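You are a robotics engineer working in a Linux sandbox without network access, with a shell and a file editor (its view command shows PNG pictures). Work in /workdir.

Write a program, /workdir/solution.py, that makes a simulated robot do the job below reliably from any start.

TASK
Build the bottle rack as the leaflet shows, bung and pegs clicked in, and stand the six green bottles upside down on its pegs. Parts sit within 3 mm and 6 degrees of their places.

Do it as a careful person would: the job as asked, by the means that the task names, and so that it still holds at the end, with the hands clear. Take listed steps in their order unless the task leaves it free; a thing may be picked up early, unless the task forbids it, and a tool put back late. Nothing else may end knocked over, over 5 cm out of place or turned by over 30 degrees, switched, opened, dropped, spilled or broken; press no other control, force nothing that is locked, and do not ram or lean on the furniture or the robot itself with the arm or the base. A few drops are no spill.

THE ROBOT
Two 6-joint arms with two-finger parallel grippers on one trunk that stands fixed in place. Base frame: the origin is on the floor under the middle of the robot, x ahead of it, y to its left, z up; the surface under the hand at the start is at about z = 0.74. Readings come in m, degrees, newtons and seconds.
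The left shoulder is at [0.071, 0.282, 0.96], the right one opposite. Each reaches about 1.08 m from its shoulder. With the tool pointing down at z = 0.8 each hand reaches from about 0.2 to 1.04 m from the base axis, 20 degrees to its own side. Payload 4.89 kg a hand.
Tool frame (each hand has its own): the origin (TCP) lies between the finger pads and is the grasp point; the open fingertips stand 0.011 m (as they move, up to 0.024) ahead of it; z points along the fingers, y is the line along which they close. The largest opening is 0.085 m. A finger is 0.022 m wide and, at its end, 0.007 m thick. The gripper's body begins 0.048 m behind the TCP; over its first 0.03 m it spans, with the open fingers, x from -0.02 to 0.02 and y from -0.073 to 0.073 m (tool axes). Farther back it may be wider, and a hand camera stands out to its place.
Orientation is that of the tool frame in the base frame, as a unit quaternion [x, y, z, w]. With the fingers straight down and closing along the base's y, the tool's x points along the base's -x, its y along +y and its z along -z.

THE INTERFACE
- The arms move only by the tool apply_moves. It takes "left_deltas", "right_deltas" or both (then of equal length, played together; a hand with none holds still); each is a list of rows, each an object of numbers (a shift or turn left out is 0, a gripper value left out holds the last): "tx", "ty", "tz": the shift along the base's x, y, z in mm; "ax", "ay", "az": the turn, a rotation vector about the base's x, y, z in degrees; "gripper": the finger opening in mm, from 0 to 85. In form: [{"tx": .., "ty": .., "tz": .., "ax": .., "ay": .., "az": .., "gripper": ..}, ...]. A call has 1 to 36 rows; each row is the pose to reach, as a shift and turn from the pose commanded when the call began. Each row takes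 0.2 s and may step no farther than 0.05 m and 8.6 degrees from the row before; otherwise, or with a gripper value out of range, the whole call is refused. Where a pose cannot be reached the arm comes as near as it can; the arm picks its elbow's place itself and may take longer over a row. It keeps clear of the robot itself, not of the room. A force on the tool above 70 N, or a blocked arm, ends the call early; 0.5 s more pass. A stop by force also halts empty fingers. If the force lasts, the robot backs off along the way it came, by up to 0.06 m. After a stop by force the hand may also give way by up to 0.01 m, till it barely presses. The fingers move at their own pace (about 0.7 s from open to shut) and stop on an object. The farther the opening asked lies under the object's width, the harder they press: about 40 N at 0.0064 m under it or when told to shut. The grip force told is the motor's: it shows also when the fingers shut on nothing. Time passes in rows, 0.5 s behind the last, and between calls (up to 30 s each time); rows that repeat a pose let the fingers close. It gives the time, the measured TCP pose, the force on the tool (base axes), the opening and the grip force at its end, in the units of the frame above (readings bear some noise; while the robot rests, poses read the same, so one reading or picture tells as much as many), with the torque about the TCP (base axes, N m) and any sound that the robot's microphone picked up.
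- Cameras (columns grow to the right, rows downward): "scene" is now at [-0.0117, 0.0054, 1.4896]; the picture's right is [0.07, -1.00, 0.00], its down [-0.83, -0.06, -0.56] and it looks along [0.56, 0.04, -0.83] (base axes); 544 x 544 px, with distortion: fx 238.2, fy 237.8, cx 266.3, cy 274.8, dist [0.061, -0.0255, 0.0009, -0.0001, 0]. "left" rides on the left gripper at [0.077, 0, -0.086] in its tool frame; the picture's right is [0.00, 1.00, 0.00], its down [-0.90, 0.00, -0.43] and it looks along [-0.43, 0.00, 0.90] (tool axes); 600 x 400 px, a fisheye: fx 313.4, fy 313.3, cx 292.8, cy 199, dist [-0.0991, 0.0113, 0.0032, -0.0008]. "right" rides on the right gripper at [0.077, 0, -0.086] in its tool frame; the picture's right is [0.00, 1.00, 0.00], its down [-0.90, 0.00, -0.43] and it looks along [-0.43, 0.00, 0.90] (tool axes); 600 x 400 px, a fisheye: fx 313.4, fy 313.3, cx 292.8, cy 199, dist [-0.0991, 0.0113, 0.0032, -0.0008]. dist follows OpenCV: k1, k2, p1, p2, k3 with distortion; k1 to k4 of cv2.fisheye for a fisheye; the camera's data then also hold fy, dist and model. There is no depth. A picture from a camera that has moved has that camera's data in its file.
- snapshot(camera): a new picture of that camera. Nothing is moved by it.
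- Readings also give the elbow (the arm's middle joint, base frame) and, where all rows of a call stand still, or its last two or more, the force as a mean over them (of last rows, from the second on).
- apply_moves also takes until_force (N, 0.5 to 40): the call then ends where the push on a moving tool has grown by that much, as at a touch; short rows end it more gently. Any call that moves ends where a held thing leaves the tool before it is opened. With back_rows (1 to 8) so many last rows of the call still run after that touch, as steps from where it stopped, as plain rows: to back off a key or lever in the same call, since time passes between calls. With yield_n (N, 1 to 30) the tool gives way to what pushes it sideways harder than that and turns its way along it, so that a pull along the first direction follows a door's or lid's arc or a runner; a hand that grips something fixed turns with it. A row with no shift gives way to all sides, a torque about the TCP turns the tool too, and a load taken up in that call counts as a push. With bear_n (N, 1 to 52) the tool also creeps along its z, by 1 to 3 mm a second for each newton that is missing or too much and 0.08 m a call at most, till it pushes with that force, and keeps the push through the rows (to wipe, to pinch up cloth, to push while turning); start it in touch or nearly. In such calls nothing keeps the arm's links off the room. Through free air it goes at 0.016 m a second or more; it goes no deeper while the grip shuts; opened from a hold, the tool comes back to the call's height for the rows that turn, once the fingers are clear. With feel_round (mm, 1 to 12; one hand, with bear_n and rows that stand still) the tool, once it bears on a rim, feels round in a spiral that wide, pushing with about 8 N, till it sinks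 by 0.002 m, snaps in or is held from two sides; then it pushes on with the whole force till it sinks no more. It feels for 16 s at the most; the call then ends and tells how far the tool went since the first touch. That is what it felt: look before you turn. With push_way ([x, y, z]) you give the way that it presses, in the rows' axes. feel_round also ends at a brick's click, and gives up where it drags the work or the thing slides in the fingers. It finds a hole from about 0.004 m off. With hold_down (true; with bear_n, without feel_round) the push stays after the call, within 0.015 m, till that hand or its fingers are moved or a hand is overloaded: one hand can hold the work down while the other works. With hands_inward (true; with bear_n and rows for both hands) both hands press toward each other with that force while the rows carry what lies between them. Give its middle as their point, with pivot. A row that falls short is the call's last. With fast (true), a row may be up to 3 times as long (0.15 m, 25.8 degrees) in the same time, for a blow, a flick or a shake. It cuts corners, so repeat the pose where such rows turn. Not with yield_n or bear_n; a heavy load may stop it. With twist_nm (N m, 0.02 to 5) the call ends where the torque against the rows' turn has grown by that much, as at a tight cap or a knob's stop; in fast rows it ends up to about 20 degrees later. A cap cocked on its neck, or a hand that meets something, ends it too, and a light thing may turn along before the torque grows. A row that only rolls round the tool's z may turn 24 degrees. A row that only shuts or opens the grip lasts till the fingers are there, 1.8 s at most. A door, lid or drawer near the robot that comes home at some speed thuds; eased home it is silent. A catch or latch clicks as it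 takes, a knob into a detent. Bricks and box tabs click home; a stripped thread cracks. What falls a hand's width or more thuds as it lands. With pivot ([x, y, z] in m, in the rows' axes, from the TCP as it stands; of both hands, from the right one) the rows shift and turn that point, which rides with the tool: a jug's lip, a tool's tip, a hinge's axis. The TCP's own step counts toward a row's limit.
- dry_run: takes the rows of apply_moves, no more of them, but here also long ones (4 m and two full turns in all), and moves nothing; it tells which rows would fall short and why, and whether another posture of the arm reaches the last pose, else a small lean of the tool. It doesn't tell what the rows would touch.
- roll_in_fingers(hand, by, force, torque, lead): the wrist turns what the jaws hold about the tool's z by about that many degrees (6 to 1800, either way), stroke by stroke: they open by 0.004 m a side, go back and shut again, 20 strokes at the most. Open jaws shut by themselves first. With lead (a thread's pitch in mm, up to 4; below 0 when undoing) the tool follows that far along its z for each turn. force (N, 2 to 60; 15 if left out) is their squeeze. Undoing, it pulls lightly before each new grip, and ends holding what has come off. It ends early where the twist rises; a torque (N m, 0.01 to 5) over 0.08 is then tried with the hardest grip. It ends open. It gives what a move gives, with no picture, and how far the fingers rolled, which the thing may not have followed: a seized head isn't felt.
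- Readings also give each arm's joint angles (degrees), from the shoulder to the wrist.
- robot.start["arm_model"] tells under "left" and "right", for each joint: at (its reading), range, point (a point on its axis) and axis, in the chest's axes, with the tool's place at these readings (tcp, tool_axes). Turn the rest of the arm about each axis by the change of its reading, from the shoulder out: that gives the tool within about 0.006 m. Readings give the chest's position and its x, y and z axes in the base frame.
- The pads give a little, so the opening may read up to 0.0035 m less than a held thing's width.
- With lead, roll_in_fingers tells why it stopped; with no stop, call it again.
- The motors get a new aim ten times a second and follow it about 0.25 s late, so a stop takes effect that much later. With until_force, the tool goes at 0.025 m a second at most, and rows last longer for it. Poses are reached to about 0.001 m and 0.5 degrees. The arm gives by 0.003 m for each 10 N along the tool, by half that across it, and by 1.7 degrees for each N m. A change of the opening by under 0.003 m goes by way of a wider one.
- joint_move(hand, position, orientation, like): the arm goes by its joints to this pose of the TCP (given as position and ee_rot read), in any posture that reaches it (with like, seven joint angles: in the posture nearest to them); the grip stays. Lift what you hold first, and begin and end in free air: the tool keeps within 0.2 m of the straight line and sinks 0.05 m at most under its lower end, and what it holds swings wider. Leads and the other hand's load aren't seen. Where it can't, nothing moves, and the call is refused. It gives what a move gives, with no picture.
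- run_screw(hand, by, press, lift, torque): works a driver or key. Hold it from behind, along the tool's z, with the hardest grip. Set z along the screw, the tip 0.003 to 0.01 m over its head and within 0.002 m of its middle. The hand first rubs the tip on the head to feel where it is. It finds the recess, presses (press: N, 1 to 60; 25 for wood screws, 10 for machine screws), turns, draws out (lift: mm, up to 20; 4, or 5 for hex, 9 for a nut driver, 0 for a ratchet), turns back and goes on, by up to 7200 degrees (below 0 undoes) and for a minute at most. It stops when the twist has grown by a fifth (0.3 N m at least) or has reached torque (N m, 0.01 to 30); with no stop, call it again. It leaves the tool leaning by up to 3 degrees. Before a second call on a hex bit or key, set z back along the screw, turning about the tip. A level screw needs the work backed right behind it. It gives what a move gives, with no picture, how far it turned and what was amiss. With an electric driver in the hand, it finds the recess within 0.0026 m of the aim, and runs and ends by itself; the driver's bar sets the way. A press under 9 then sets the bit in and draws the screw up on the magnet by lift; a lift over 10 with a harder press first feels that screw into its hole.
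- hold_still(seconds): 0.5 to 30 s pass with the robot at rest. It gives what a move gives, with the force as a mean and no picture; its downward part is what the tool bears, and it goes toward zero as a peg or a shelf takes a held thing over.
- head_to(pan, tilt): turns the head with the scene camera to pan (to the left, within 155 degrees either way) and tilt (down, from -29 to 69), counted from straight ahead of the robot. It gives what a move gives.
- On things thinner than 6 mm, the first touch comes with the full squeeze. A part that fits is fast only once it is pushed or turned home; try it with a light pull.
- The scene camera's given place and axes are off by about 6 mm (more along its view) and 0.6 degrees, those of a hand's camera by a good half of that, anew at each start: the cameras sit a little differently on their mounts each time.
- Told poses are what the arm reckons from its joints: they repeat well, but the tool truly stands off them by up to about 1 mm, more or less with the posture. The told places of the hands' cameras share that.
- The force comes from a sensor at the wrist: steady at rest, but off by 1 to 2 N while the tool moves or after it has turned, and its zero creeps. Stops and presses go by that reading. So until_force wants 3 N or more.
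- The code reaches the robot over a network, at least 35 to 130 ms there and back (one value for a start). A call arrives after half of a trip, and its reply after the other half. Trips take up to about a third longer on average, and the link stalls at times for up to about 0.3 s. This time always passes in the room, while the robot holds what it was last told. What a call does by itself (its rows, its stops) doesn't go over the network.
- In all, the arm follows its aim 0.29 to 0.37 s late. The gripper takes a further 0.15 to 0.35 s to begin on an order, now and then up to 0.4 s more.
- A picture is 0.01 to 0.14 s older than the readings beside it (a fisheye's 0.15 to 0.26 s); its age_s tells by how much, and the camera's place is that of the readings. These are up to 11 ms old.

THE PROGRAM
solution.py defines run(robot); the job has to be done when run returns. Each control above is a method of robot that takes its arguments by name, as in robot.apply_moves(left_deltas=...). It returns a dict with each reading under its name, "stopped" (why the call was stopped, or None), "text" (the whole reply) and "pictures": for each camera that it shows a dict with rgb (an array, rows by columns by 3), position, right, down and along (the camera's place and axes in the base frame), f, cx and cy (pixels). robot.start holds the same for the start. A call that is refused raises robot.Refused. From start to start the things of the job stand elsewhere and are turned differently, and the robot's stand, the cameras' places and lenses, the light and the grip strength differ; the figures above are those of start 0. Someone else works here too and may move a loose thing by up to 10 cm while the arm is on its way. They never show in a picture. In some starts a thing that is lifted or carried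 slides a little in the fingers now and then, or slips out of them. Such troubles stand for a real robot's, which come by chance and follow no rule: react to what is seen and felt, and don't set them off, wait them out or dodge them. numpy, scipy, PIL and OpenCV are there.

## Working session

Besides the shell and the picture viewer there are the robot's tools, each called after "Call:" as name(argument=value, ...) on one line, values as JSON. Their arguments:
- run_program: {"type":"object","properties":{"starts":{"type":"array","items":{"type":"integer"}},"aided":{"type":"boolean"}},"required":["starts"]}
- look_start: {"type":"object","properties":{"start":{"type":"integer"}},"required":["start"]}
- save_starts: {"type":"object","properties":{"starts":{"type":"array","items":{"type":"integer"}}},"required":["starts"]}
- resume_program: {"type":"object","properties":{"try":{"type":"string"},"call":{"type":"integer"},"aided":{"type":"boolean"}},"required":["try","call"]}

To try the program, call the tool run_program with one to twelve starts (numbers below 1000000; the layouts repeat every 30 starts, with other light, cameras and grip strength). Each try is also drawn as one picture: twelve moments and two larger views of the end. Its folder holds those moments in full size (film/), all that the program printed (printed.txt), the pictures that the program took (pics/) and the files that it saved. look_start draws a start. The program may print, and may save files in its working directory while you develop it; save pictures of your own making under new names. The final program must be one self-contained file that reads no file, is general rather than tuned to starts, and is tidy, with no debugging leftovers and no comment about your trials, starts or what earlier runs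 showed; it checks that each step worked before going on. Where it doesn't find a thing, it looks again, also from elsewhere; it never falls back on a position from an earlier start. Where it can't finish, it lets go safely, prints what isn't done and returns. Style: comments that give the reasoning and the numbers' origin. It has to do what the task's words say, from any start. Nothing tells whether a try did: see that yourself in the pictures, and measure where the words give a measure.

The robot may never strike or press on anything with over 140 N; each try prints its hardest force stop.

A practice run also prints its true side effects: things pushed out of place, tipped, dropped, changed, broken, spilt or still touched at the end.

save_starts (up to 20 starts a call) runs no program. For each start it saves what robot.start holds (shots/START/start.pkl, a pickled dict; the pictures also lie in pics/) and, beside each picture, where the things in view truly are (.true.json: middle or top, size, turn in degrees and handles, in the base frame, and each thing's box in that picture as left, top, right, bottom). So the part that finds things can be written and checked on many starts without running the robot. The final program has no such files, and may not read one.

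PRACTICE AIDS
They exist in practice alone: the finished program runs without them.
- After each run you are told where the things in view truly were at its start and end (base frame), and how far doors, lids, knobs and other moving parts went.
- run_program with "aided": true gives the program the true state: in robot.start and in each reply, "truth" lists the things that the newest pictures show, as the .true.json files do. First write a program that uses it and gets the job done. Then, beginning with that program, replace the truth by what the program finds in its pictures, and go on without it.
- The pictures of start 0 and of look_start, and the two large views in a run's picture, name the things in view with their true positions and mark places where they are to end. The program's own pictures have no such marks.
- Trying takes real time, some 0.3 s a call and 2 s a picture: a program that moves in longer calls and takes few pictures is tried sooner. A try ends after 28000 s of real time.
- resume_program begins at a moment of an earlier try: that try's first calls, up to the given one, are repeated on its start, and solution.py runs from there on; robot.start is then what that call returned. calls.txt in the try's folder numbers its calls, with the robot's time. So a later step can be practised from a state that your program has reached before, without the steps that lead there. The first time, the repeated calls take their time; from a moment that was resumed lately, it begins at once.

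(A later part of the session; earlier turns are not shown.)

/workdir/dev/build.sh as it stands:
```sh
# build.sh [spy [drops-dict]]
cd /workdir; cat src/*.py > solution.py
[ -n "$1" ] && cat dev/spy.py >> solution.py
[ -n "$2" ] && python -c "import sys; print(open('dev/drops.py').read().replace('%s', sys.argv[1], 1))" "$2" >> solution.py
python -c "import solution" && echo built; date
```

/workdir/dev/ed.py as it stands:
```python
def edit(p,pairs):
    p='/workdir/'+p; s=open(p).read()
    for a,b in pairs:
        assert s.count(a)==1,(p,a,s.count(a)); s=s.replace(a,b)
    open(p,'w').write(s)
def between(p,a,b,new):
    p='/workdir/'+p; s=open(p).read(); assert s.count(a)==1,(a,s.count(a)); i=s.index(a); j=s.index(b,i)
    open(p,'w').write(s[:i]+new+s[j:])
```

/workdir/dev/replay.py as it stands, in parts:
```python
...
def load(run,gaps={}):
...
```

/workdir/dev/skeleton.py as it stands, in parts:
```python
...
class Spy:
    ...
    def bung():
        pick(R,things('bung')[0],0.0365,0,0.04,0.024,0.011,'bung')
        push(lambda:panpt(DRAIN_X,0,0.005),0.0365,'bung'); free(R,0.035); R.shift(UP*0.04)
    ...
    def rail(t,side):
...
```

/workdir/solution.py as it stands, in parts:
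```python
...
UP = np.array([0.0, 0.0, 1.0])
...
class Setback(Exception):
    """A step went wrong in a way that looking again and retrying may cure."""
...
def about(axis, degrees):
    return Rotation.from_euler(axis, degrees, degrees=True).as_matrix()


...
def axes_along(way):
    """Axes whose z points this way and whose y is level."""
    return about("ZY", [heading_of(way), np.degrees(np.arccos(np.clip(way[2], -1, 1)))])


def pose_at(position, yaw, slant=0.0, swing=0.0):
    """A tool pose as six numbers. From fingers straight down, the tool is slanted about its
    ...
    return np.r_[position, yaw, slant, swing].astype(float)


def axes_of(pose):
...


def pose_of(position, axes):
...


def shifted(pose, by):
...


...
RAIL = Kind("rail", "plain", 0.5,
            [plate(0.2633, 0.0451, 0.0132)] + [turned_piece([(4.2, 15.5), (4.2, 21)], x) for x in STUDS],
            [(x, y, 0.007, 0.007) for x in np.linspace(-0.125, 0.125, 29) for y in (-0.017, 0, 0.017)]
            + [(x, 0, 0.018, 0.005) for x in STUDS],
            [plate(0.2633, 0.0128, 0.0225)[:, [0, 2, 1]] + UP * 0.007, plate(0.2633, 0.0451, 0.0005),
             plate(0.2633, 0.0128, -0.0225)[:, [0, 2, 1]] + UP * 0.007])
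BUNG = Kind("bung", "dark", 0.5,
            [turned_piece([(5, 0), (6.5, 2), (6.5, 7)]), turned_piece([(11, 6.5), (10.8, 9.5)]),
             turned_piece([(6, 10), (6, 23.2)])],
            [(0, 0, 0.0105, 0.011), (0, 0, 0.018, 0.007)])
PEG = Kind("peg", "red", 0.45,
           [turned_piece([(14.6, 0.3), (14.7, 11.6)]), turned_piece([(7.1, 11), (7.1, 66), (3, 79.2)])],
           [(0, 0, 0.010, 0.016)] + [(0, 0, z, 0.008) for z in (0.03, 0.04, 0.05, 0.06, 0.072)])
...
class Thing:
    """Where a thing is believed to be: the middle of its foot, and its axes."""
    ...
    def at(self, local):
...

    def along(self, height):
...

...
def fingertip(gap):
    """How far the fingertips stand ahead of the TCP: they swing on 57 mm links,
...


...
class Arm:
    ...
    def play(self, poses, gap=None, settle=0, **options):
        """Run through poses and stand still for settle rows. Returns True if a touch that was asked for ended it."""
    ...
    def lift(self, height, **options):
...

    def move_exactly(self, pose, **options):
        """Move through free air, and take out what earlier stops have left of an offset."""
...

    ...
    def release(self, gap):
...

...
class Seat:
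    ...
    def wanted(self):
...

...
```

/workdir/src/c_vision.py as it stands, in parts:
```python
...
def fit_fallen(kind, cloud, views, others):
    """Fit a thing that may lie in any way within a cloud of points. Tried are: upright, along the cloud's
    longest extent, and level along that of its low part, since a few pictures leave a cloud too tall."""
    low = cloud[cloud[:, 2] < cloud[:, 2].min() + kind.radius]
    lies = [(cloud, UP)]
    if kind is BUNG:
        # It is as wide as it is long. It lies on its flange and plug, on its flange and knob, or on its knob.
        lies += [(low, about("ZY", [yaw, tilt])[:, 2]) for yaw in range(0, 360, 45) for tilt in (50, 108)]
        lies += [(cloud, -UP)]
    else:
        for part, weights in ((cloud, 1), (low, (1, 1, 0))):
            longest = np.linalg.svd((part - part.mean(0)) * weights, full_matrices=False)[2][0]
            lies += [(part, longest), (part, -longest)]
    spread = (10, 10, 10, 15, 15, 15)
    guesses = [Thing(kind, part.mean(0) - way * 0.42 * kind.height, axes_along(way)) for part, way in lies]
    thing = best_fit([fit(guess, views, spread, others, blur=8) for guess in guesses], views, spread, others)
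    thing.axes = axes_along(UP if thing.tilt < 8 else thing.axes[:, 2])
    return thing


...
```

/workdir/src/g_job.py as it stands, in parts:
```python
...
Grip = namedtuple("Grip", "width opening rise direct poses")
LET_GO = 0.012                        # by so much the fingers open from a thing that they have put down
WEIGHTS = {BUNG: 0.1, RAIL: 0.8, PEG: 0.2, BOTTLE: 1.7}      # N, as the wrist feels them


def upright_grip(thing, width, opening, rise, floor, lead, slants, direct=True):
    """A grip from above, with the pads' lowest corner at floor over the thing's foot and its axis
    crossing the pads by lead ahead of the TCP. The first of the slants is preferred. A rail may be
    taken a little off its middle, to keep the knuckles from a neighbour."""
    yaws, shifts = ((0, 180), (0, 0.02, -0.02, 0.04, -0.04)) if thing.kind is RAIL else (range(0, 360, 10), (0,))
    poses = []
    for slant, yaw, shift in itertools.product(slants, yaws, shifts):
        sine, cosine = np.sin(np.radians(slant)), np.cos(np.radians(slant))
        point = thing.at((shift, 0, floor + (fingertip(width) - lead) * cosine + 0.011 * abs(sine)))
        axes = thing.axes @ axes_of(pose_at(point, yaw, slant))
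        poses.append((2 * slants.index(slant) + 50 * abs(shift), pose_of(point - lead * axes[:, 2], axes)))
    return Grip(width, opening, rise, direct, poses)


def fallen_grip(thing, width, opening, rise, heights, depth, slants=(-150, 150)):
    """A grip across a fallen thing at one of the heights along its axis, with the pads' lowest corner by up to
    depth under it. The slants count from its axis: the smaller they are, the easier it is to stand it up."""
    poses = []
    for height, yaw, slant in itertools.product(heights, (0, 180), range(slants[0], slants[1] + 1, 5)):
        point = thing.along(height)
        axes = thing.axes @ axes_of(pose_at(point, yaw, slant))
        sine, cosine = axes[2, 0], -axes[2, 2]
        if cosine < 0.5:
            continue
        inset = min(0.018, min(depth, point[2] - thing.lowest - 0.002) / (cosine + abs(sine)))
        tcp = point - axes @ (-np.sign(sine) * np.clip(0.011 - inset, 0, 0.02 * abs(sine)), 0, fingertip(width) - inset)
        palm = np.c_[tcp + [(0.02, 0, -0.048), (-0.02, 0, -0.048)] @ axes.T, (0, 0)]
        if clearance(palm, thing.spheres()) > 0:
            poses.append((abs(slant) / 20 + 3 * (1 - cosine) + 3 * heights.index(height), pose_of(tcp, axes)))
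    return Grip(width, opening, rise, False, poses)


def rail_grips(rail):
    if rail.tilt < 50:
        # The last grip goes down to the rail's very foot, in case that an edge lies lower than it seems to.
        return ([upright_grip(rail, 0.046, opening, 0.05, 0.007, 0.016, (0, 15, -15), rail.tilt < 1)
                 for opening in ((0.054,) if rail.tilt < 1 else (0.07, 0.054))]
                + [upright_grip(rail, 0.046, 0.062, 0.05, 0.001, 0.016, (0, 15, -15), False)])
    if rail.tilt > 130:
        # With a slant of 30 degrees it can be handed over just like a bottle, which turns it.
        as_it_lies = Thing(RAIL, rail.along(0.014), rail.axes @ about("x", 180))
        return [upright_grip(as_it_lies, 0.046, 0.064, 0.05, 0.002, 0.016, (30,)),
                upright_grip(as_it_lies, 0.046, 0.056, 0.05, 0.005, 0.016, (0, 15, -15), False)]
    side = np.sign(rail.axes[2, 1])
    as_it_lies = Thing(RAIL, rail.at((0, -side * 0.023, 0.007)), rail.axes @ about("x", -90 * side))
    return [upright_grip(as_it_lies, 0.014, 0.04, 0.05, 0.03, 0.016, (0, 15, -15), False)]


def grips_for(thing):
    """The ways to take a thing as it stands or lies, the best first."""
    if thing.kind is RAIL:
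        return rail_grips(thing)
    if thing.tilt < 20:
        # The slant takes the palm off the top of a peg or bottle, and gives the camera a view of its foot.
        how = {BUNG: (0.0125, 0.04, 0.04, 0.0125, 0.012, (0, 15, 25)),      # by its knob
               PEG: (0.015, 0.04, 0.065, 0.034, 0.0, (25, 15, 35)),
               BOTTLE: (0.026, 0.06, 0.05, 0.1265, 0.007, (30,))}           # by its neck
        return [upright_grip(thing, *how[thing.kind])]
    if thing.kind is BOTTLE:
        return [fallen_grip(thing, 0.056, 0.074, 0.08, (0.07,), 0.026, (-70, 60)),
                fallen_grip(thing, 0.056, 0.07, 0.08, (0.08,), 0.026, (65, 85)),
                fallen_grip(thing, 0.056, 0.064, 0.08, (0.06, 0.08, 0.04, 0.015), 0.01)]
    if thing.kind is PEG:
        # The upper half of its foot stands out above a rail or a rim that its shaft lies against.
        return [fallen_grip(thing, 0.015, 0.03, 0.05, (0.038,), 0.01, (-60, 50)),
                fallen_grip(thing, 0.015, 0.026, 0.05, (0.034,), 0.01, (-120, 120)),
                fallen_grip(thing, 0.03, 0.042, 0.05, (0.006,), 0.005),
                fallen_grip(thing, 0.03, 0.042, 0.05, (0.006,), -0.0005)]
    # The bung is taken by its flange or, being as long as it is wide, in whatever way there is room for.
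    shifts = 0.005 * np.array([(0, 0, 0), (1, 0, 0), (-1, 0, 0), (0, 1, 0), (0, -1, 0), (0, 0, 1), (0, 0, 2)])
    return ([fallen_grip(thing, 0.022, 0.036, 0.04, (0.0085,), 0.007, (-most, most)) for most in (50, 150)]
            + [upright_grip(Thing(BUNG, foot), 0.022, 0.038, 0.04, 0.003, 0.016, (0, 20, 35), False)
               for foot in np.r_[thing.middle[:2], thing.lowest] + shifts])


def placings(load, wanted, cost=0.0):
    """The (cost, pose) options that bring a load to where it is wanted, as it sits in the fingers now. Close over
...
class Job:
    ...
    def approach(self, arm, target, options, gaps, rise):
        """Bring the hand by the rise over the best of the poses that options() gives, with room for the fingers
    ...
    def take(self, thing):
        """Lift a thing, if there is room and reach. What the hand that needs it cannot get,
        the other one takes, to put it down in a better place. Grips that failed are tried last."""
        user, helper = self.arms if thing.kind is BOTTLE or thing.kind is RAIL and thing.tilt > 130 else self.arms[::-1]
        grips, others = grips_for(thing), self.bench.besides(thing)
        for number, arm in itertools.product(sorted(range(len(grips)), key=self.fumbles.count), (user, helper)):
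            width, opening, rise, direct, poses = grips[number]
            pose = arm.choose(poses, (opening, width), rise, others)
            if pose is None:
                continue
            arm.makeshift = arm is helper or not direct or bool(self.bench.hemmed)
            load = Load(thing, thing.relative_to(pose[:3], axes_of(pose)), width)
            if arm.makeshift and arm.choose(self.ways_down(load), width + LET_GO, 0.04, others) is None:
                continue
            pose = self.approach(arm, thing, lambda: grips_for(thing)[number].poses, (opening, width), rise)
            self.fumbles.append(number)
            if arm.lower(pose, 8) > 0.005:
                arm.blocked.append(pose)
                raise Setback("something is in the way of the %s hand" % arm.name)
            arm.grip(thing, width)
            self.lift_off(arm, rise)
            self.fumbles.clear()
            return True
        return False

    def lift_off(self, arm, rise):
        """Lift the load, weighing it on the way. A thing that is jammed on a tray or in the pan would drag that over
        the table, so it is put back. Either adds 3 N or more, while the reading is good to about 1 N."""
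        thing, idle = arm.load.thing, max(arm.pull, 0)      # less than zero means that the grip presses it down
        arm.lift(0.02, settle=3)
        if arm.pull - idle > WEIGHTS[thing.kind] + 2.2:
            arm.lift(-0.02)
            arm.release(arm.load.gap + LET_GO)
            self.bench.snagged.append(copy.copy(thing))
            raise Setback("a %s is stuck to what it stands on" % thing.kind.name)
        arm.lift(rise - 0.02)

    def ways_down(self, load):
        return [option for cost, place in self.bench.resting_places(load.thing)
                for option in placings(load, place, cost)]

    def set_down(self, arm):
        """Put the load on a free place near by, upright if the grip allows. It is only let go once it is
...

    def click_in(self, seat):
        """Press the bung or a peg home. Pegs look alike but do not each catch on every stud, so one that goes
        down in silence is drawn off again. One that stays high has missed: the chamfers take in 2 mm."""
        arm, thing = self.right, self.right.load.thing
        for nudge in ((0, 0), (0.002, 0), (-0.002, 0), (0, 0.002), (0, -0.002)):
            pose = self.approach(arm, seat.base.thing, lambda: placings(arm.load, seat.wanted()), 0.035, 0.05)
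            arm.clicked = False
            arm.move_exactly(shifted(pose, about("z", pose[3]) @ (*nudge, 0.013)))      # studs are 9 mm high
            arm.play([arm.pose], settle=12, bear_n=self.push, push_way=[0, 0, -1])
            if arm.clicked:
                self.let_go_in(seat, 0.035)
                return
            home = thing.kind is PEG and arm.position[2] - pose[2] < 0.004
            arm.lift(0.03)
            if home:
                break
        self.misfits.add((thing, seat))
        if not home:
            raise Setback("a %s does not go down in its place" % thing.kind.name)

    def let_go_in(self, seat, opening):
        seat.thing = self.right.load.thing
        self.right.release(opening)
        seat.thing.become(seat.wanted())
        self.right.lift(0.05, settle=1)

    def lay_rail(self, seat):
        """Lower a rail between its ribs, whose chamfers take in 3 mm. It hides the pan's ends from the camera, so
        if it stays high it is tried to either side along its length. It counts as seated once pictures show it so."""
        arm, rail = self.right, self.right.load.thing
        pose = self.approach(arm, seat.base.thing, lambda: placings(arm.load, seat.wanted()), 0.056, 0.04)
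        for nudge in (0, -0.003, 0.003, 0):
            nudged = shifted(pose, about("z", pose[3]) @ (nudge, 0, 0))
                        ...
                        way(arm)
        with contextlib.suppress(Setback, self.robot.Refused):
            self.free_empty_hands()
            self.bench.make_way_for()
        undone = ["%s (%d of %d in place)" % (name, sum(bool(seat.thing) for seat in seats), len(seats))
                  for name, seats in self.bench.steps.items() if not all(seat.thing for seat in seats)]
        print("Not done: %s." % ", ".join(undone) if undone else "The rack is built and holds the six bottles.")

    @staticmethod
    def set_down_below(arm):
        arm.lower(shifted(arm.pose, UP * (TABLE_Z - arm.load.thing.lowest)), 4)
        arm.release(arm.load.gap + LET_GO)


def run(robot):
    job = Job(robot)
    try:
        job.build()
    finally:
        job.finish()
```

```bash
cd /workdir && python - <<'E'
import sys; sys.path.insert(0,'dev')
from ed import *
between('src/g_job.py','def upright_grip(','def fallen_grip(','''def upright_grip(thing, width, opening, rise, floor, lead, slants, direct=True, shifts=(0,)):
    """A grip from above, with the pads' lowest corner at floor over the thing's foot and its axis crossing the
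    pads by lead ahead of the TCP. The first of the slants is preferred, and the least shift along its x."""
    poses = []
    for slant, yaw, shift in itertools.product(slants, range(0, 360, 180 if thing.kind is RAIL else 10), shifts):
        sine, cosine = np.sin(np.radians(slant)), np.cos(np.radians(slant))
        point = thing.at((shift, 0, floor + (fingertip(width) - lead) * cosine + 0.011 * abs(sine)))
        axes = thing.axes @ axes_of(pose_at(point, yaw, slant))
        poses.append((2 * slants.index(slant) + 50 * abs(shift), pose_of(point - lead * axes[:, 2], axes)))
    return Grip(width, opening, rise, direct, poses)


''')
between('src/g_job.py','def rail_grips(','def grips_for(','''def rail_grips(rail):
    def across(as_it_lies, width, opening, floor, direct=False, slants=(0, 15, -15)):
        shifts = (0, 0.02, -0.02, 0.04, -0.04)      # to keep the knuckles from a neighbour
        return upright_grip(as_it_lies, width, opening, 0.05, floor, 0.016, slants, direct, shifts)

    if rail.tilt < 50:
        # One grip goes down to the rail's very foot, in case that an edge lies lower than it seems to.
        # Where there is no room for a finger beside the rail, its middle stud serves as a handle.
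        level = rail.tilt < 1
        return ([across(rail, 0.046, opening, 0.007, level) for opening in ((0.054,) if level else (0.07, 0.054))]
                + [across(rail, 0.046, 0.062, 0.001), upright_grip(rail, 0.009, 0.03, 0.05, 0.016, 0.016, (0,), level)])
    if rail.tilt > 130:
        # With a slant of 30 degrees it can be handed over just like a bottle, which turns it.
        overturned = Thing(RAIL, rail.along(0.014), rail.axes @ about("x", 180))
        return [across(overturned, 0.046, 0.064, 0.002, True, (30,)), across(overturned, 0.046, 0.056, 0.005)]
    side = np.sign(rail.axes[2, 1])
    on_edge = Thing(RAIL, rail.at((0, -side * 0.023, 0.007)), rail.axes @ about("x", -90 * side))
    return [across(on_edge, 0.014, 0.04, 0.03)]


''')
between('src/g_job.py','    def click_in(','    def let_go_in(','''    def click_in(self, seat):
        """Press the bung or a peg home. Pegs look alike but do not each catch on every stud, so one that goes
        down in silence is drawn off again. One that stays high has missed: the chamfers take in 2 mm."""
        arm, thing = self.right, self.right.load.thing
        for nudge in ((0, 0), (0.002, 0), (-0.002, 0), (0, 0.002), (0, -0.002)):
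            pose = self.approach(arm, seat.base.thing, lambda: placings(arm.load, seat.wanted()), 0.035, 0.05)
            arm.move_exactly(shifted(pose, about("z", pose[3]) @ (*nudge, 0.013)))      # studs are 9 mm high
            height = self.press(arm)
            if arm.clicked:
                self.let_go_in(seat, 0.035)
                return
            home = thing.kind is PEG and height - pose[2] < 0.004
            if home:
                break
        self.misfits.add((thing, seat))
        if not home:
            raise Setback("a %s does not go down in its place" % thing.kind.name)

    def press(self, arm):
        """Press the load down and, unless it clicks, draw it off again. Returns the height that the hand got to.
        If the pan, which weighs over 3 N, comes up with the load, that has wedged and is pressed harder."""
        arm.clicked, idle = False, arm.pull
        for push in (self.push, 40):
            arm.play([arm.pose], settle=12, bear_n=push, push_way=[0, 0, -1])
            height = arm.position[2]
            if not arm.clicked:
                arm.lift(0.03, settle=2)
            if arm.clicked or arm.pull - idle < SNAG:
                return height
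        self.put_back(arm, 0.03)

''')
between('src/g_job.py','    def lift_off(','    def ways_down(','''    def lift_off(self, arm, rise):
        """Lift the load, weighing it on the way."""
        idle = max(arm.pull, 0)      # less than zero means that the grip presses it down
        arm.lift(0.02, settle=3)
        if arm.pull - idle > WEIGHTS[arm.load.thing.kind] + SNAG:
            self.put_back(arm, 0.02)
        arm.lift(rise - 0.02)

    def put_back(self, arm, height):
        """Leave a load that is jammed on a tray or in the pan, as it would drag that over the table."""
        thing = arm.load.thing
        arm.lift(-height)
        arm.release(arm.load.gap + LET_GO)
        self.bench.snagged.append(copy.copy(thing))
        raise Setback("a %s is stuck to what it stands on" % thing.kind.name)

''')
edit('src/g_job.py',[("""      # N, as the wrist feels them
""","""      # N, as the wrist feels them
SNAG = 2.2                            # N; a tray or the pan weighs 3 N or more, and a weighing is good to about 1 N
"""),("If the pan, which weighs over 3 N, comes up with the load, that has wedged and is pressed harder.","If the pan comes up with it, the load has wedged and is pressed harder.")])
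edit('src/c_vision.py',[("""    thing.axes = axes_along(UP if thing.tilt < 8 else thing.axes[:, 2])
""","""    # A slight tilt is an error of measuring, which is greater for the squat bung.
    thing.axes = axes_along(UP if thing.tilt < (20 if kind is BUNG else 8) else thing.axes[:, 2])
""")])
E
sh dev/build.sh; awk 'length>120' solution.py; cat dev/drops.py dev/spy.py dev/smoke.py
```

```text
built
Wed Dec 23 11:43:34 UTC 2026
# practice only: let the load go on purpose now and then, to exercise the recovery
DROPS = %s      # kind: (chance per grasp, most drops)
def HOOK(s, k, kw):
    if 'rng' not in s.__dict__:
        s.rng = np.random.default_rng(int(abs(s.start['pictures']['left']['f'] * 1e3 + s.start['left_position'][0] * 1e7)) + DROPS.get('seed', 0)); s.plan = {}; s.done = {}
    if s.n > DROPS.get('calls', 650) or 'until' in DROPS and all(x.thing for x in s.job.bench.steps[DROPS['until']]): raise Enough
    if k != 'apply_moves' or 'bear_n' in kw: return
    h = 'left' if 'left_deltas' in kw else 'right'; arm = getattr(s.job, h); rows = kw[h + '_deltas']
    if not arm.load: s.plan.pop(h, None); return
    if all(a.load for a in s.job.arms) or arm.clicked and arm.load.thing.lowest < 0.76 and 'lift' not in str(sys._getframe(4)): return
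    name = arm.load.thing.kind.name; chance, most = DROPS.get(name, (0, 0))
    if h not in s.plan:
        s.plan[h] = int(s.rng.integers(3, DROPS.get('rows', 36) if name == 'bottle' else 20)) if s.rng.random() < chance and s.done.get(name, 0) < most and not arm.makeshift else 10 ** 6
    if s.plan[h] >= len(rows): s.plan[h] -= len(rows); return
    i = s.plan.pop(h); s.done[name] = s.done.get(name, 0) + 1
    rows = [dict(r) for r in (rows + rows[-1:] * 4)[:min(i + 4, 36)]]; rows[i]['gripper'] = min(85, arm.gap * 1000 + 25)
    r = s.r.apply_moves(**{h + '_deltas': rows})
    if abs(pose_of(r[h + '_position'], Rotation.from_quat(r[h + '_ee_rot']).as_matrix())[5]) > 25:     # it lies on the lower finger: jerk away
        back = -Rotation.from_quat(r[h + '_ee_rot']).as_matrix()[:, 2] * 40
        r = s.r.apply_moves(**{h + '_deltas': [dict(tx=back[0], ty=back[1], tz=back[2])] * 2})
    print('DROP', name, h, np.round(r[h + '_position'], 2))
    return dict(r, stopped='the held thing left the tool')


# ---- dev only ----
import pickle, sys
class Spy:
    def __init__(s, robot):
        s.r = robot; s.start = robot.start; s.Refused = robot.Refused; s.n = 0; s.job = None; s.said = None
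        s.f = open('log.pkl', 'wb'); s.dump('start', {}, robot.start); s.hook = None
    def dump(s, k, kw, r):
        r = dict(r); P = {}
        for c, p in r.get('pictures', {}).items():
            p = dict(p); p['png'] = cv2.imencode('.png', p.pop('rgb'))[1]; P[c] = p
        r['pictures'] = P if k in ('snapshot', 'start') else {}
        f = sys._getframe(2); stack = []
        while f and f.f_code.co_name != 'run': stack.append(f.f_code.co_name); f = f.f_back
        b = [(t.kind.name, t.foot, t.axes) for t in s.job.bench.things] if s.job else []
        pads = {a.name: (a.pads.foot, a.pads.axes, a.pads.match) for a in s.job.arms} if s.job else {}
        loads = {a.name: s.job.bench.things.index(a.load.thing) for a in s.job.arms if a.load and a.load.thing in s.job.bench.things} if s.job else {}
        pickle.dump(dict(n=s.n, call=k, kw=kw, reply=r, stack=stack[::-1], belief=b, pads=pads, loads=loads, said=s.said), s.f); s.f.flush(); s.said = None
        return stack
    def __getattr__(s, k):
        def f(**kw):
            r = (s.hook and s.hook(s, k, kw)) or getattr(s.r, k)(**kw); s.n += 1
            s.dump(k, kw, r)
            return r
        return f
_print = print
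class Enough(Exception): pass
def run(robot):
    global print
    spy = Spy(robot)
    said = []
    def print(*a):
        said.append(a[:1]); spy.said = a
        if said.count(a[:1]) < 5 or a[0] == 'DROP': _print(spy.n, *a) if 'slipped' not in str(a) or said[-2:-1] != [('DROP',)] else None
    spy.hook = globals().get('HOOK')
    spy.job = job = Job(spy)
    try:
        job.build()
        job.finish()
    except Enough: print('cut short')
"""the built solution.py (with any dev hooks) against the mock"""
exec(open('/workdir/dev/mock.py').read().split("if __name__")[0])
import os,warnings; warnings.filterwarnings('ignore'); os.chdir('/tmp')
src=open('/workdir/solution.py').read()
if '# ---- dev only' in src: exec(src[src.index('# ---- dev only'):])
trial(int(sys.argv[1]) if len(sys.argv)>1 else 4)
```

```bash
cd /workdir && python - <<'E'
import sys; sys.path.insert(0,'dev')
from ed import *
between('src/g_job.py','    def press(','    def let_go_in(','''    def press(self, arm):
        """Press the load down and, unless it clicks, draw it off again. Returns the height that the hand got to.
        If the pan comes up with it, the load has wedged and is pressed harder."""
        arm.clicked, idle = False, arm.pull
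        for push in (self.push, 35):
            arm.play([arm.pose], settle=12, bear_n=push, push_way=[0, 0, -1])
            height = arm.position[2]
            if arm.clicked or self.comes_free(arm, 0.03, idle):
                return height
        raise self.leave_stuck(arm)

''')
between('src/g_job.py','    def lift_off(','    def ways_down(','''    @staticmethod
    def comes_free(arm, rise, idle):
        """Lift the load and weigh it against the idle pull; lower it again if it is jammed on something. A tray or
        the pan adds 3 N or more, while a weighing is good to about 1 N."""
        arm.lift(rise, settle=3)
        # An idle pull of less than zero means that the hand was pressing the load down.
        free = arm.pull - max(idle, 0) < WEIGHTS[arm.load.thing.kind] + 2.2
        if not free:
            arm.lift(-rise)
        return free

    def leave_stuck(self, arm):
        """Let go of a jammed load, rather than drag a tray or the pan over the table."""
        thing = arm.load.thing
        arm.release(arm.load.gap + LET_GO)
        self.bench.snagged.append(copy.copy(thing))
        return Setback("a %s is stuck to what it stands on" % thing.kind.name)

''')
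edit('src/g_job.py',[("""SNAG = 2.2                            # N; a tray or the pan weighs 3 N or more, and a weighing is good to about 1 N
""",""),("""            self.lift_off(arm, rise)
""","""            if not self.comes_free(arm, 0.02, arm.pull):
                raise self.leave_stuck(arm)
            arm.lift(rise - 0.02)
""")])
E
sh dev/build.sh; awk 'length>120' solution.py; python dev/smoke.py 3 | tail -5
```

```text
built
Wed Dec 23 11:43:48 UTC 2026
3 0 OK  bad 1 time 612 calls 310 pics 60 cpu 9 minroom 0.0176 rail 29
      280 BAD posture left [ 0.45  0.35  0.9  -0.   30.   -0.  ] 0.638 False
```

```bash
cd /workdir && sh dev/build.sh spy "{'peg':(0.15,1),'bottle':(0.12,1),'seed':6,'calls':900}" && cat >> solution.py <<'E'
_rail_grips = rail_grips
def rail_grips(rail):
    g = _rail_grips(rail)
    return g[-1:] + g[:-1] if rail.tilt < 1 else g
E
python dev/smoke.py 5 | tail -8
```

```text
built
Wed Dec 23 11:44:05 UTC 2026
30 Setback: the right hand missed a rail.
61 Setback: the right hand missed a rail.
346 The rack is built and holds the six bottles.
5 0 OK  bad 0 time 677 calls 346 pics 70 cpu 17 minroom 0.0083 rail 17
```

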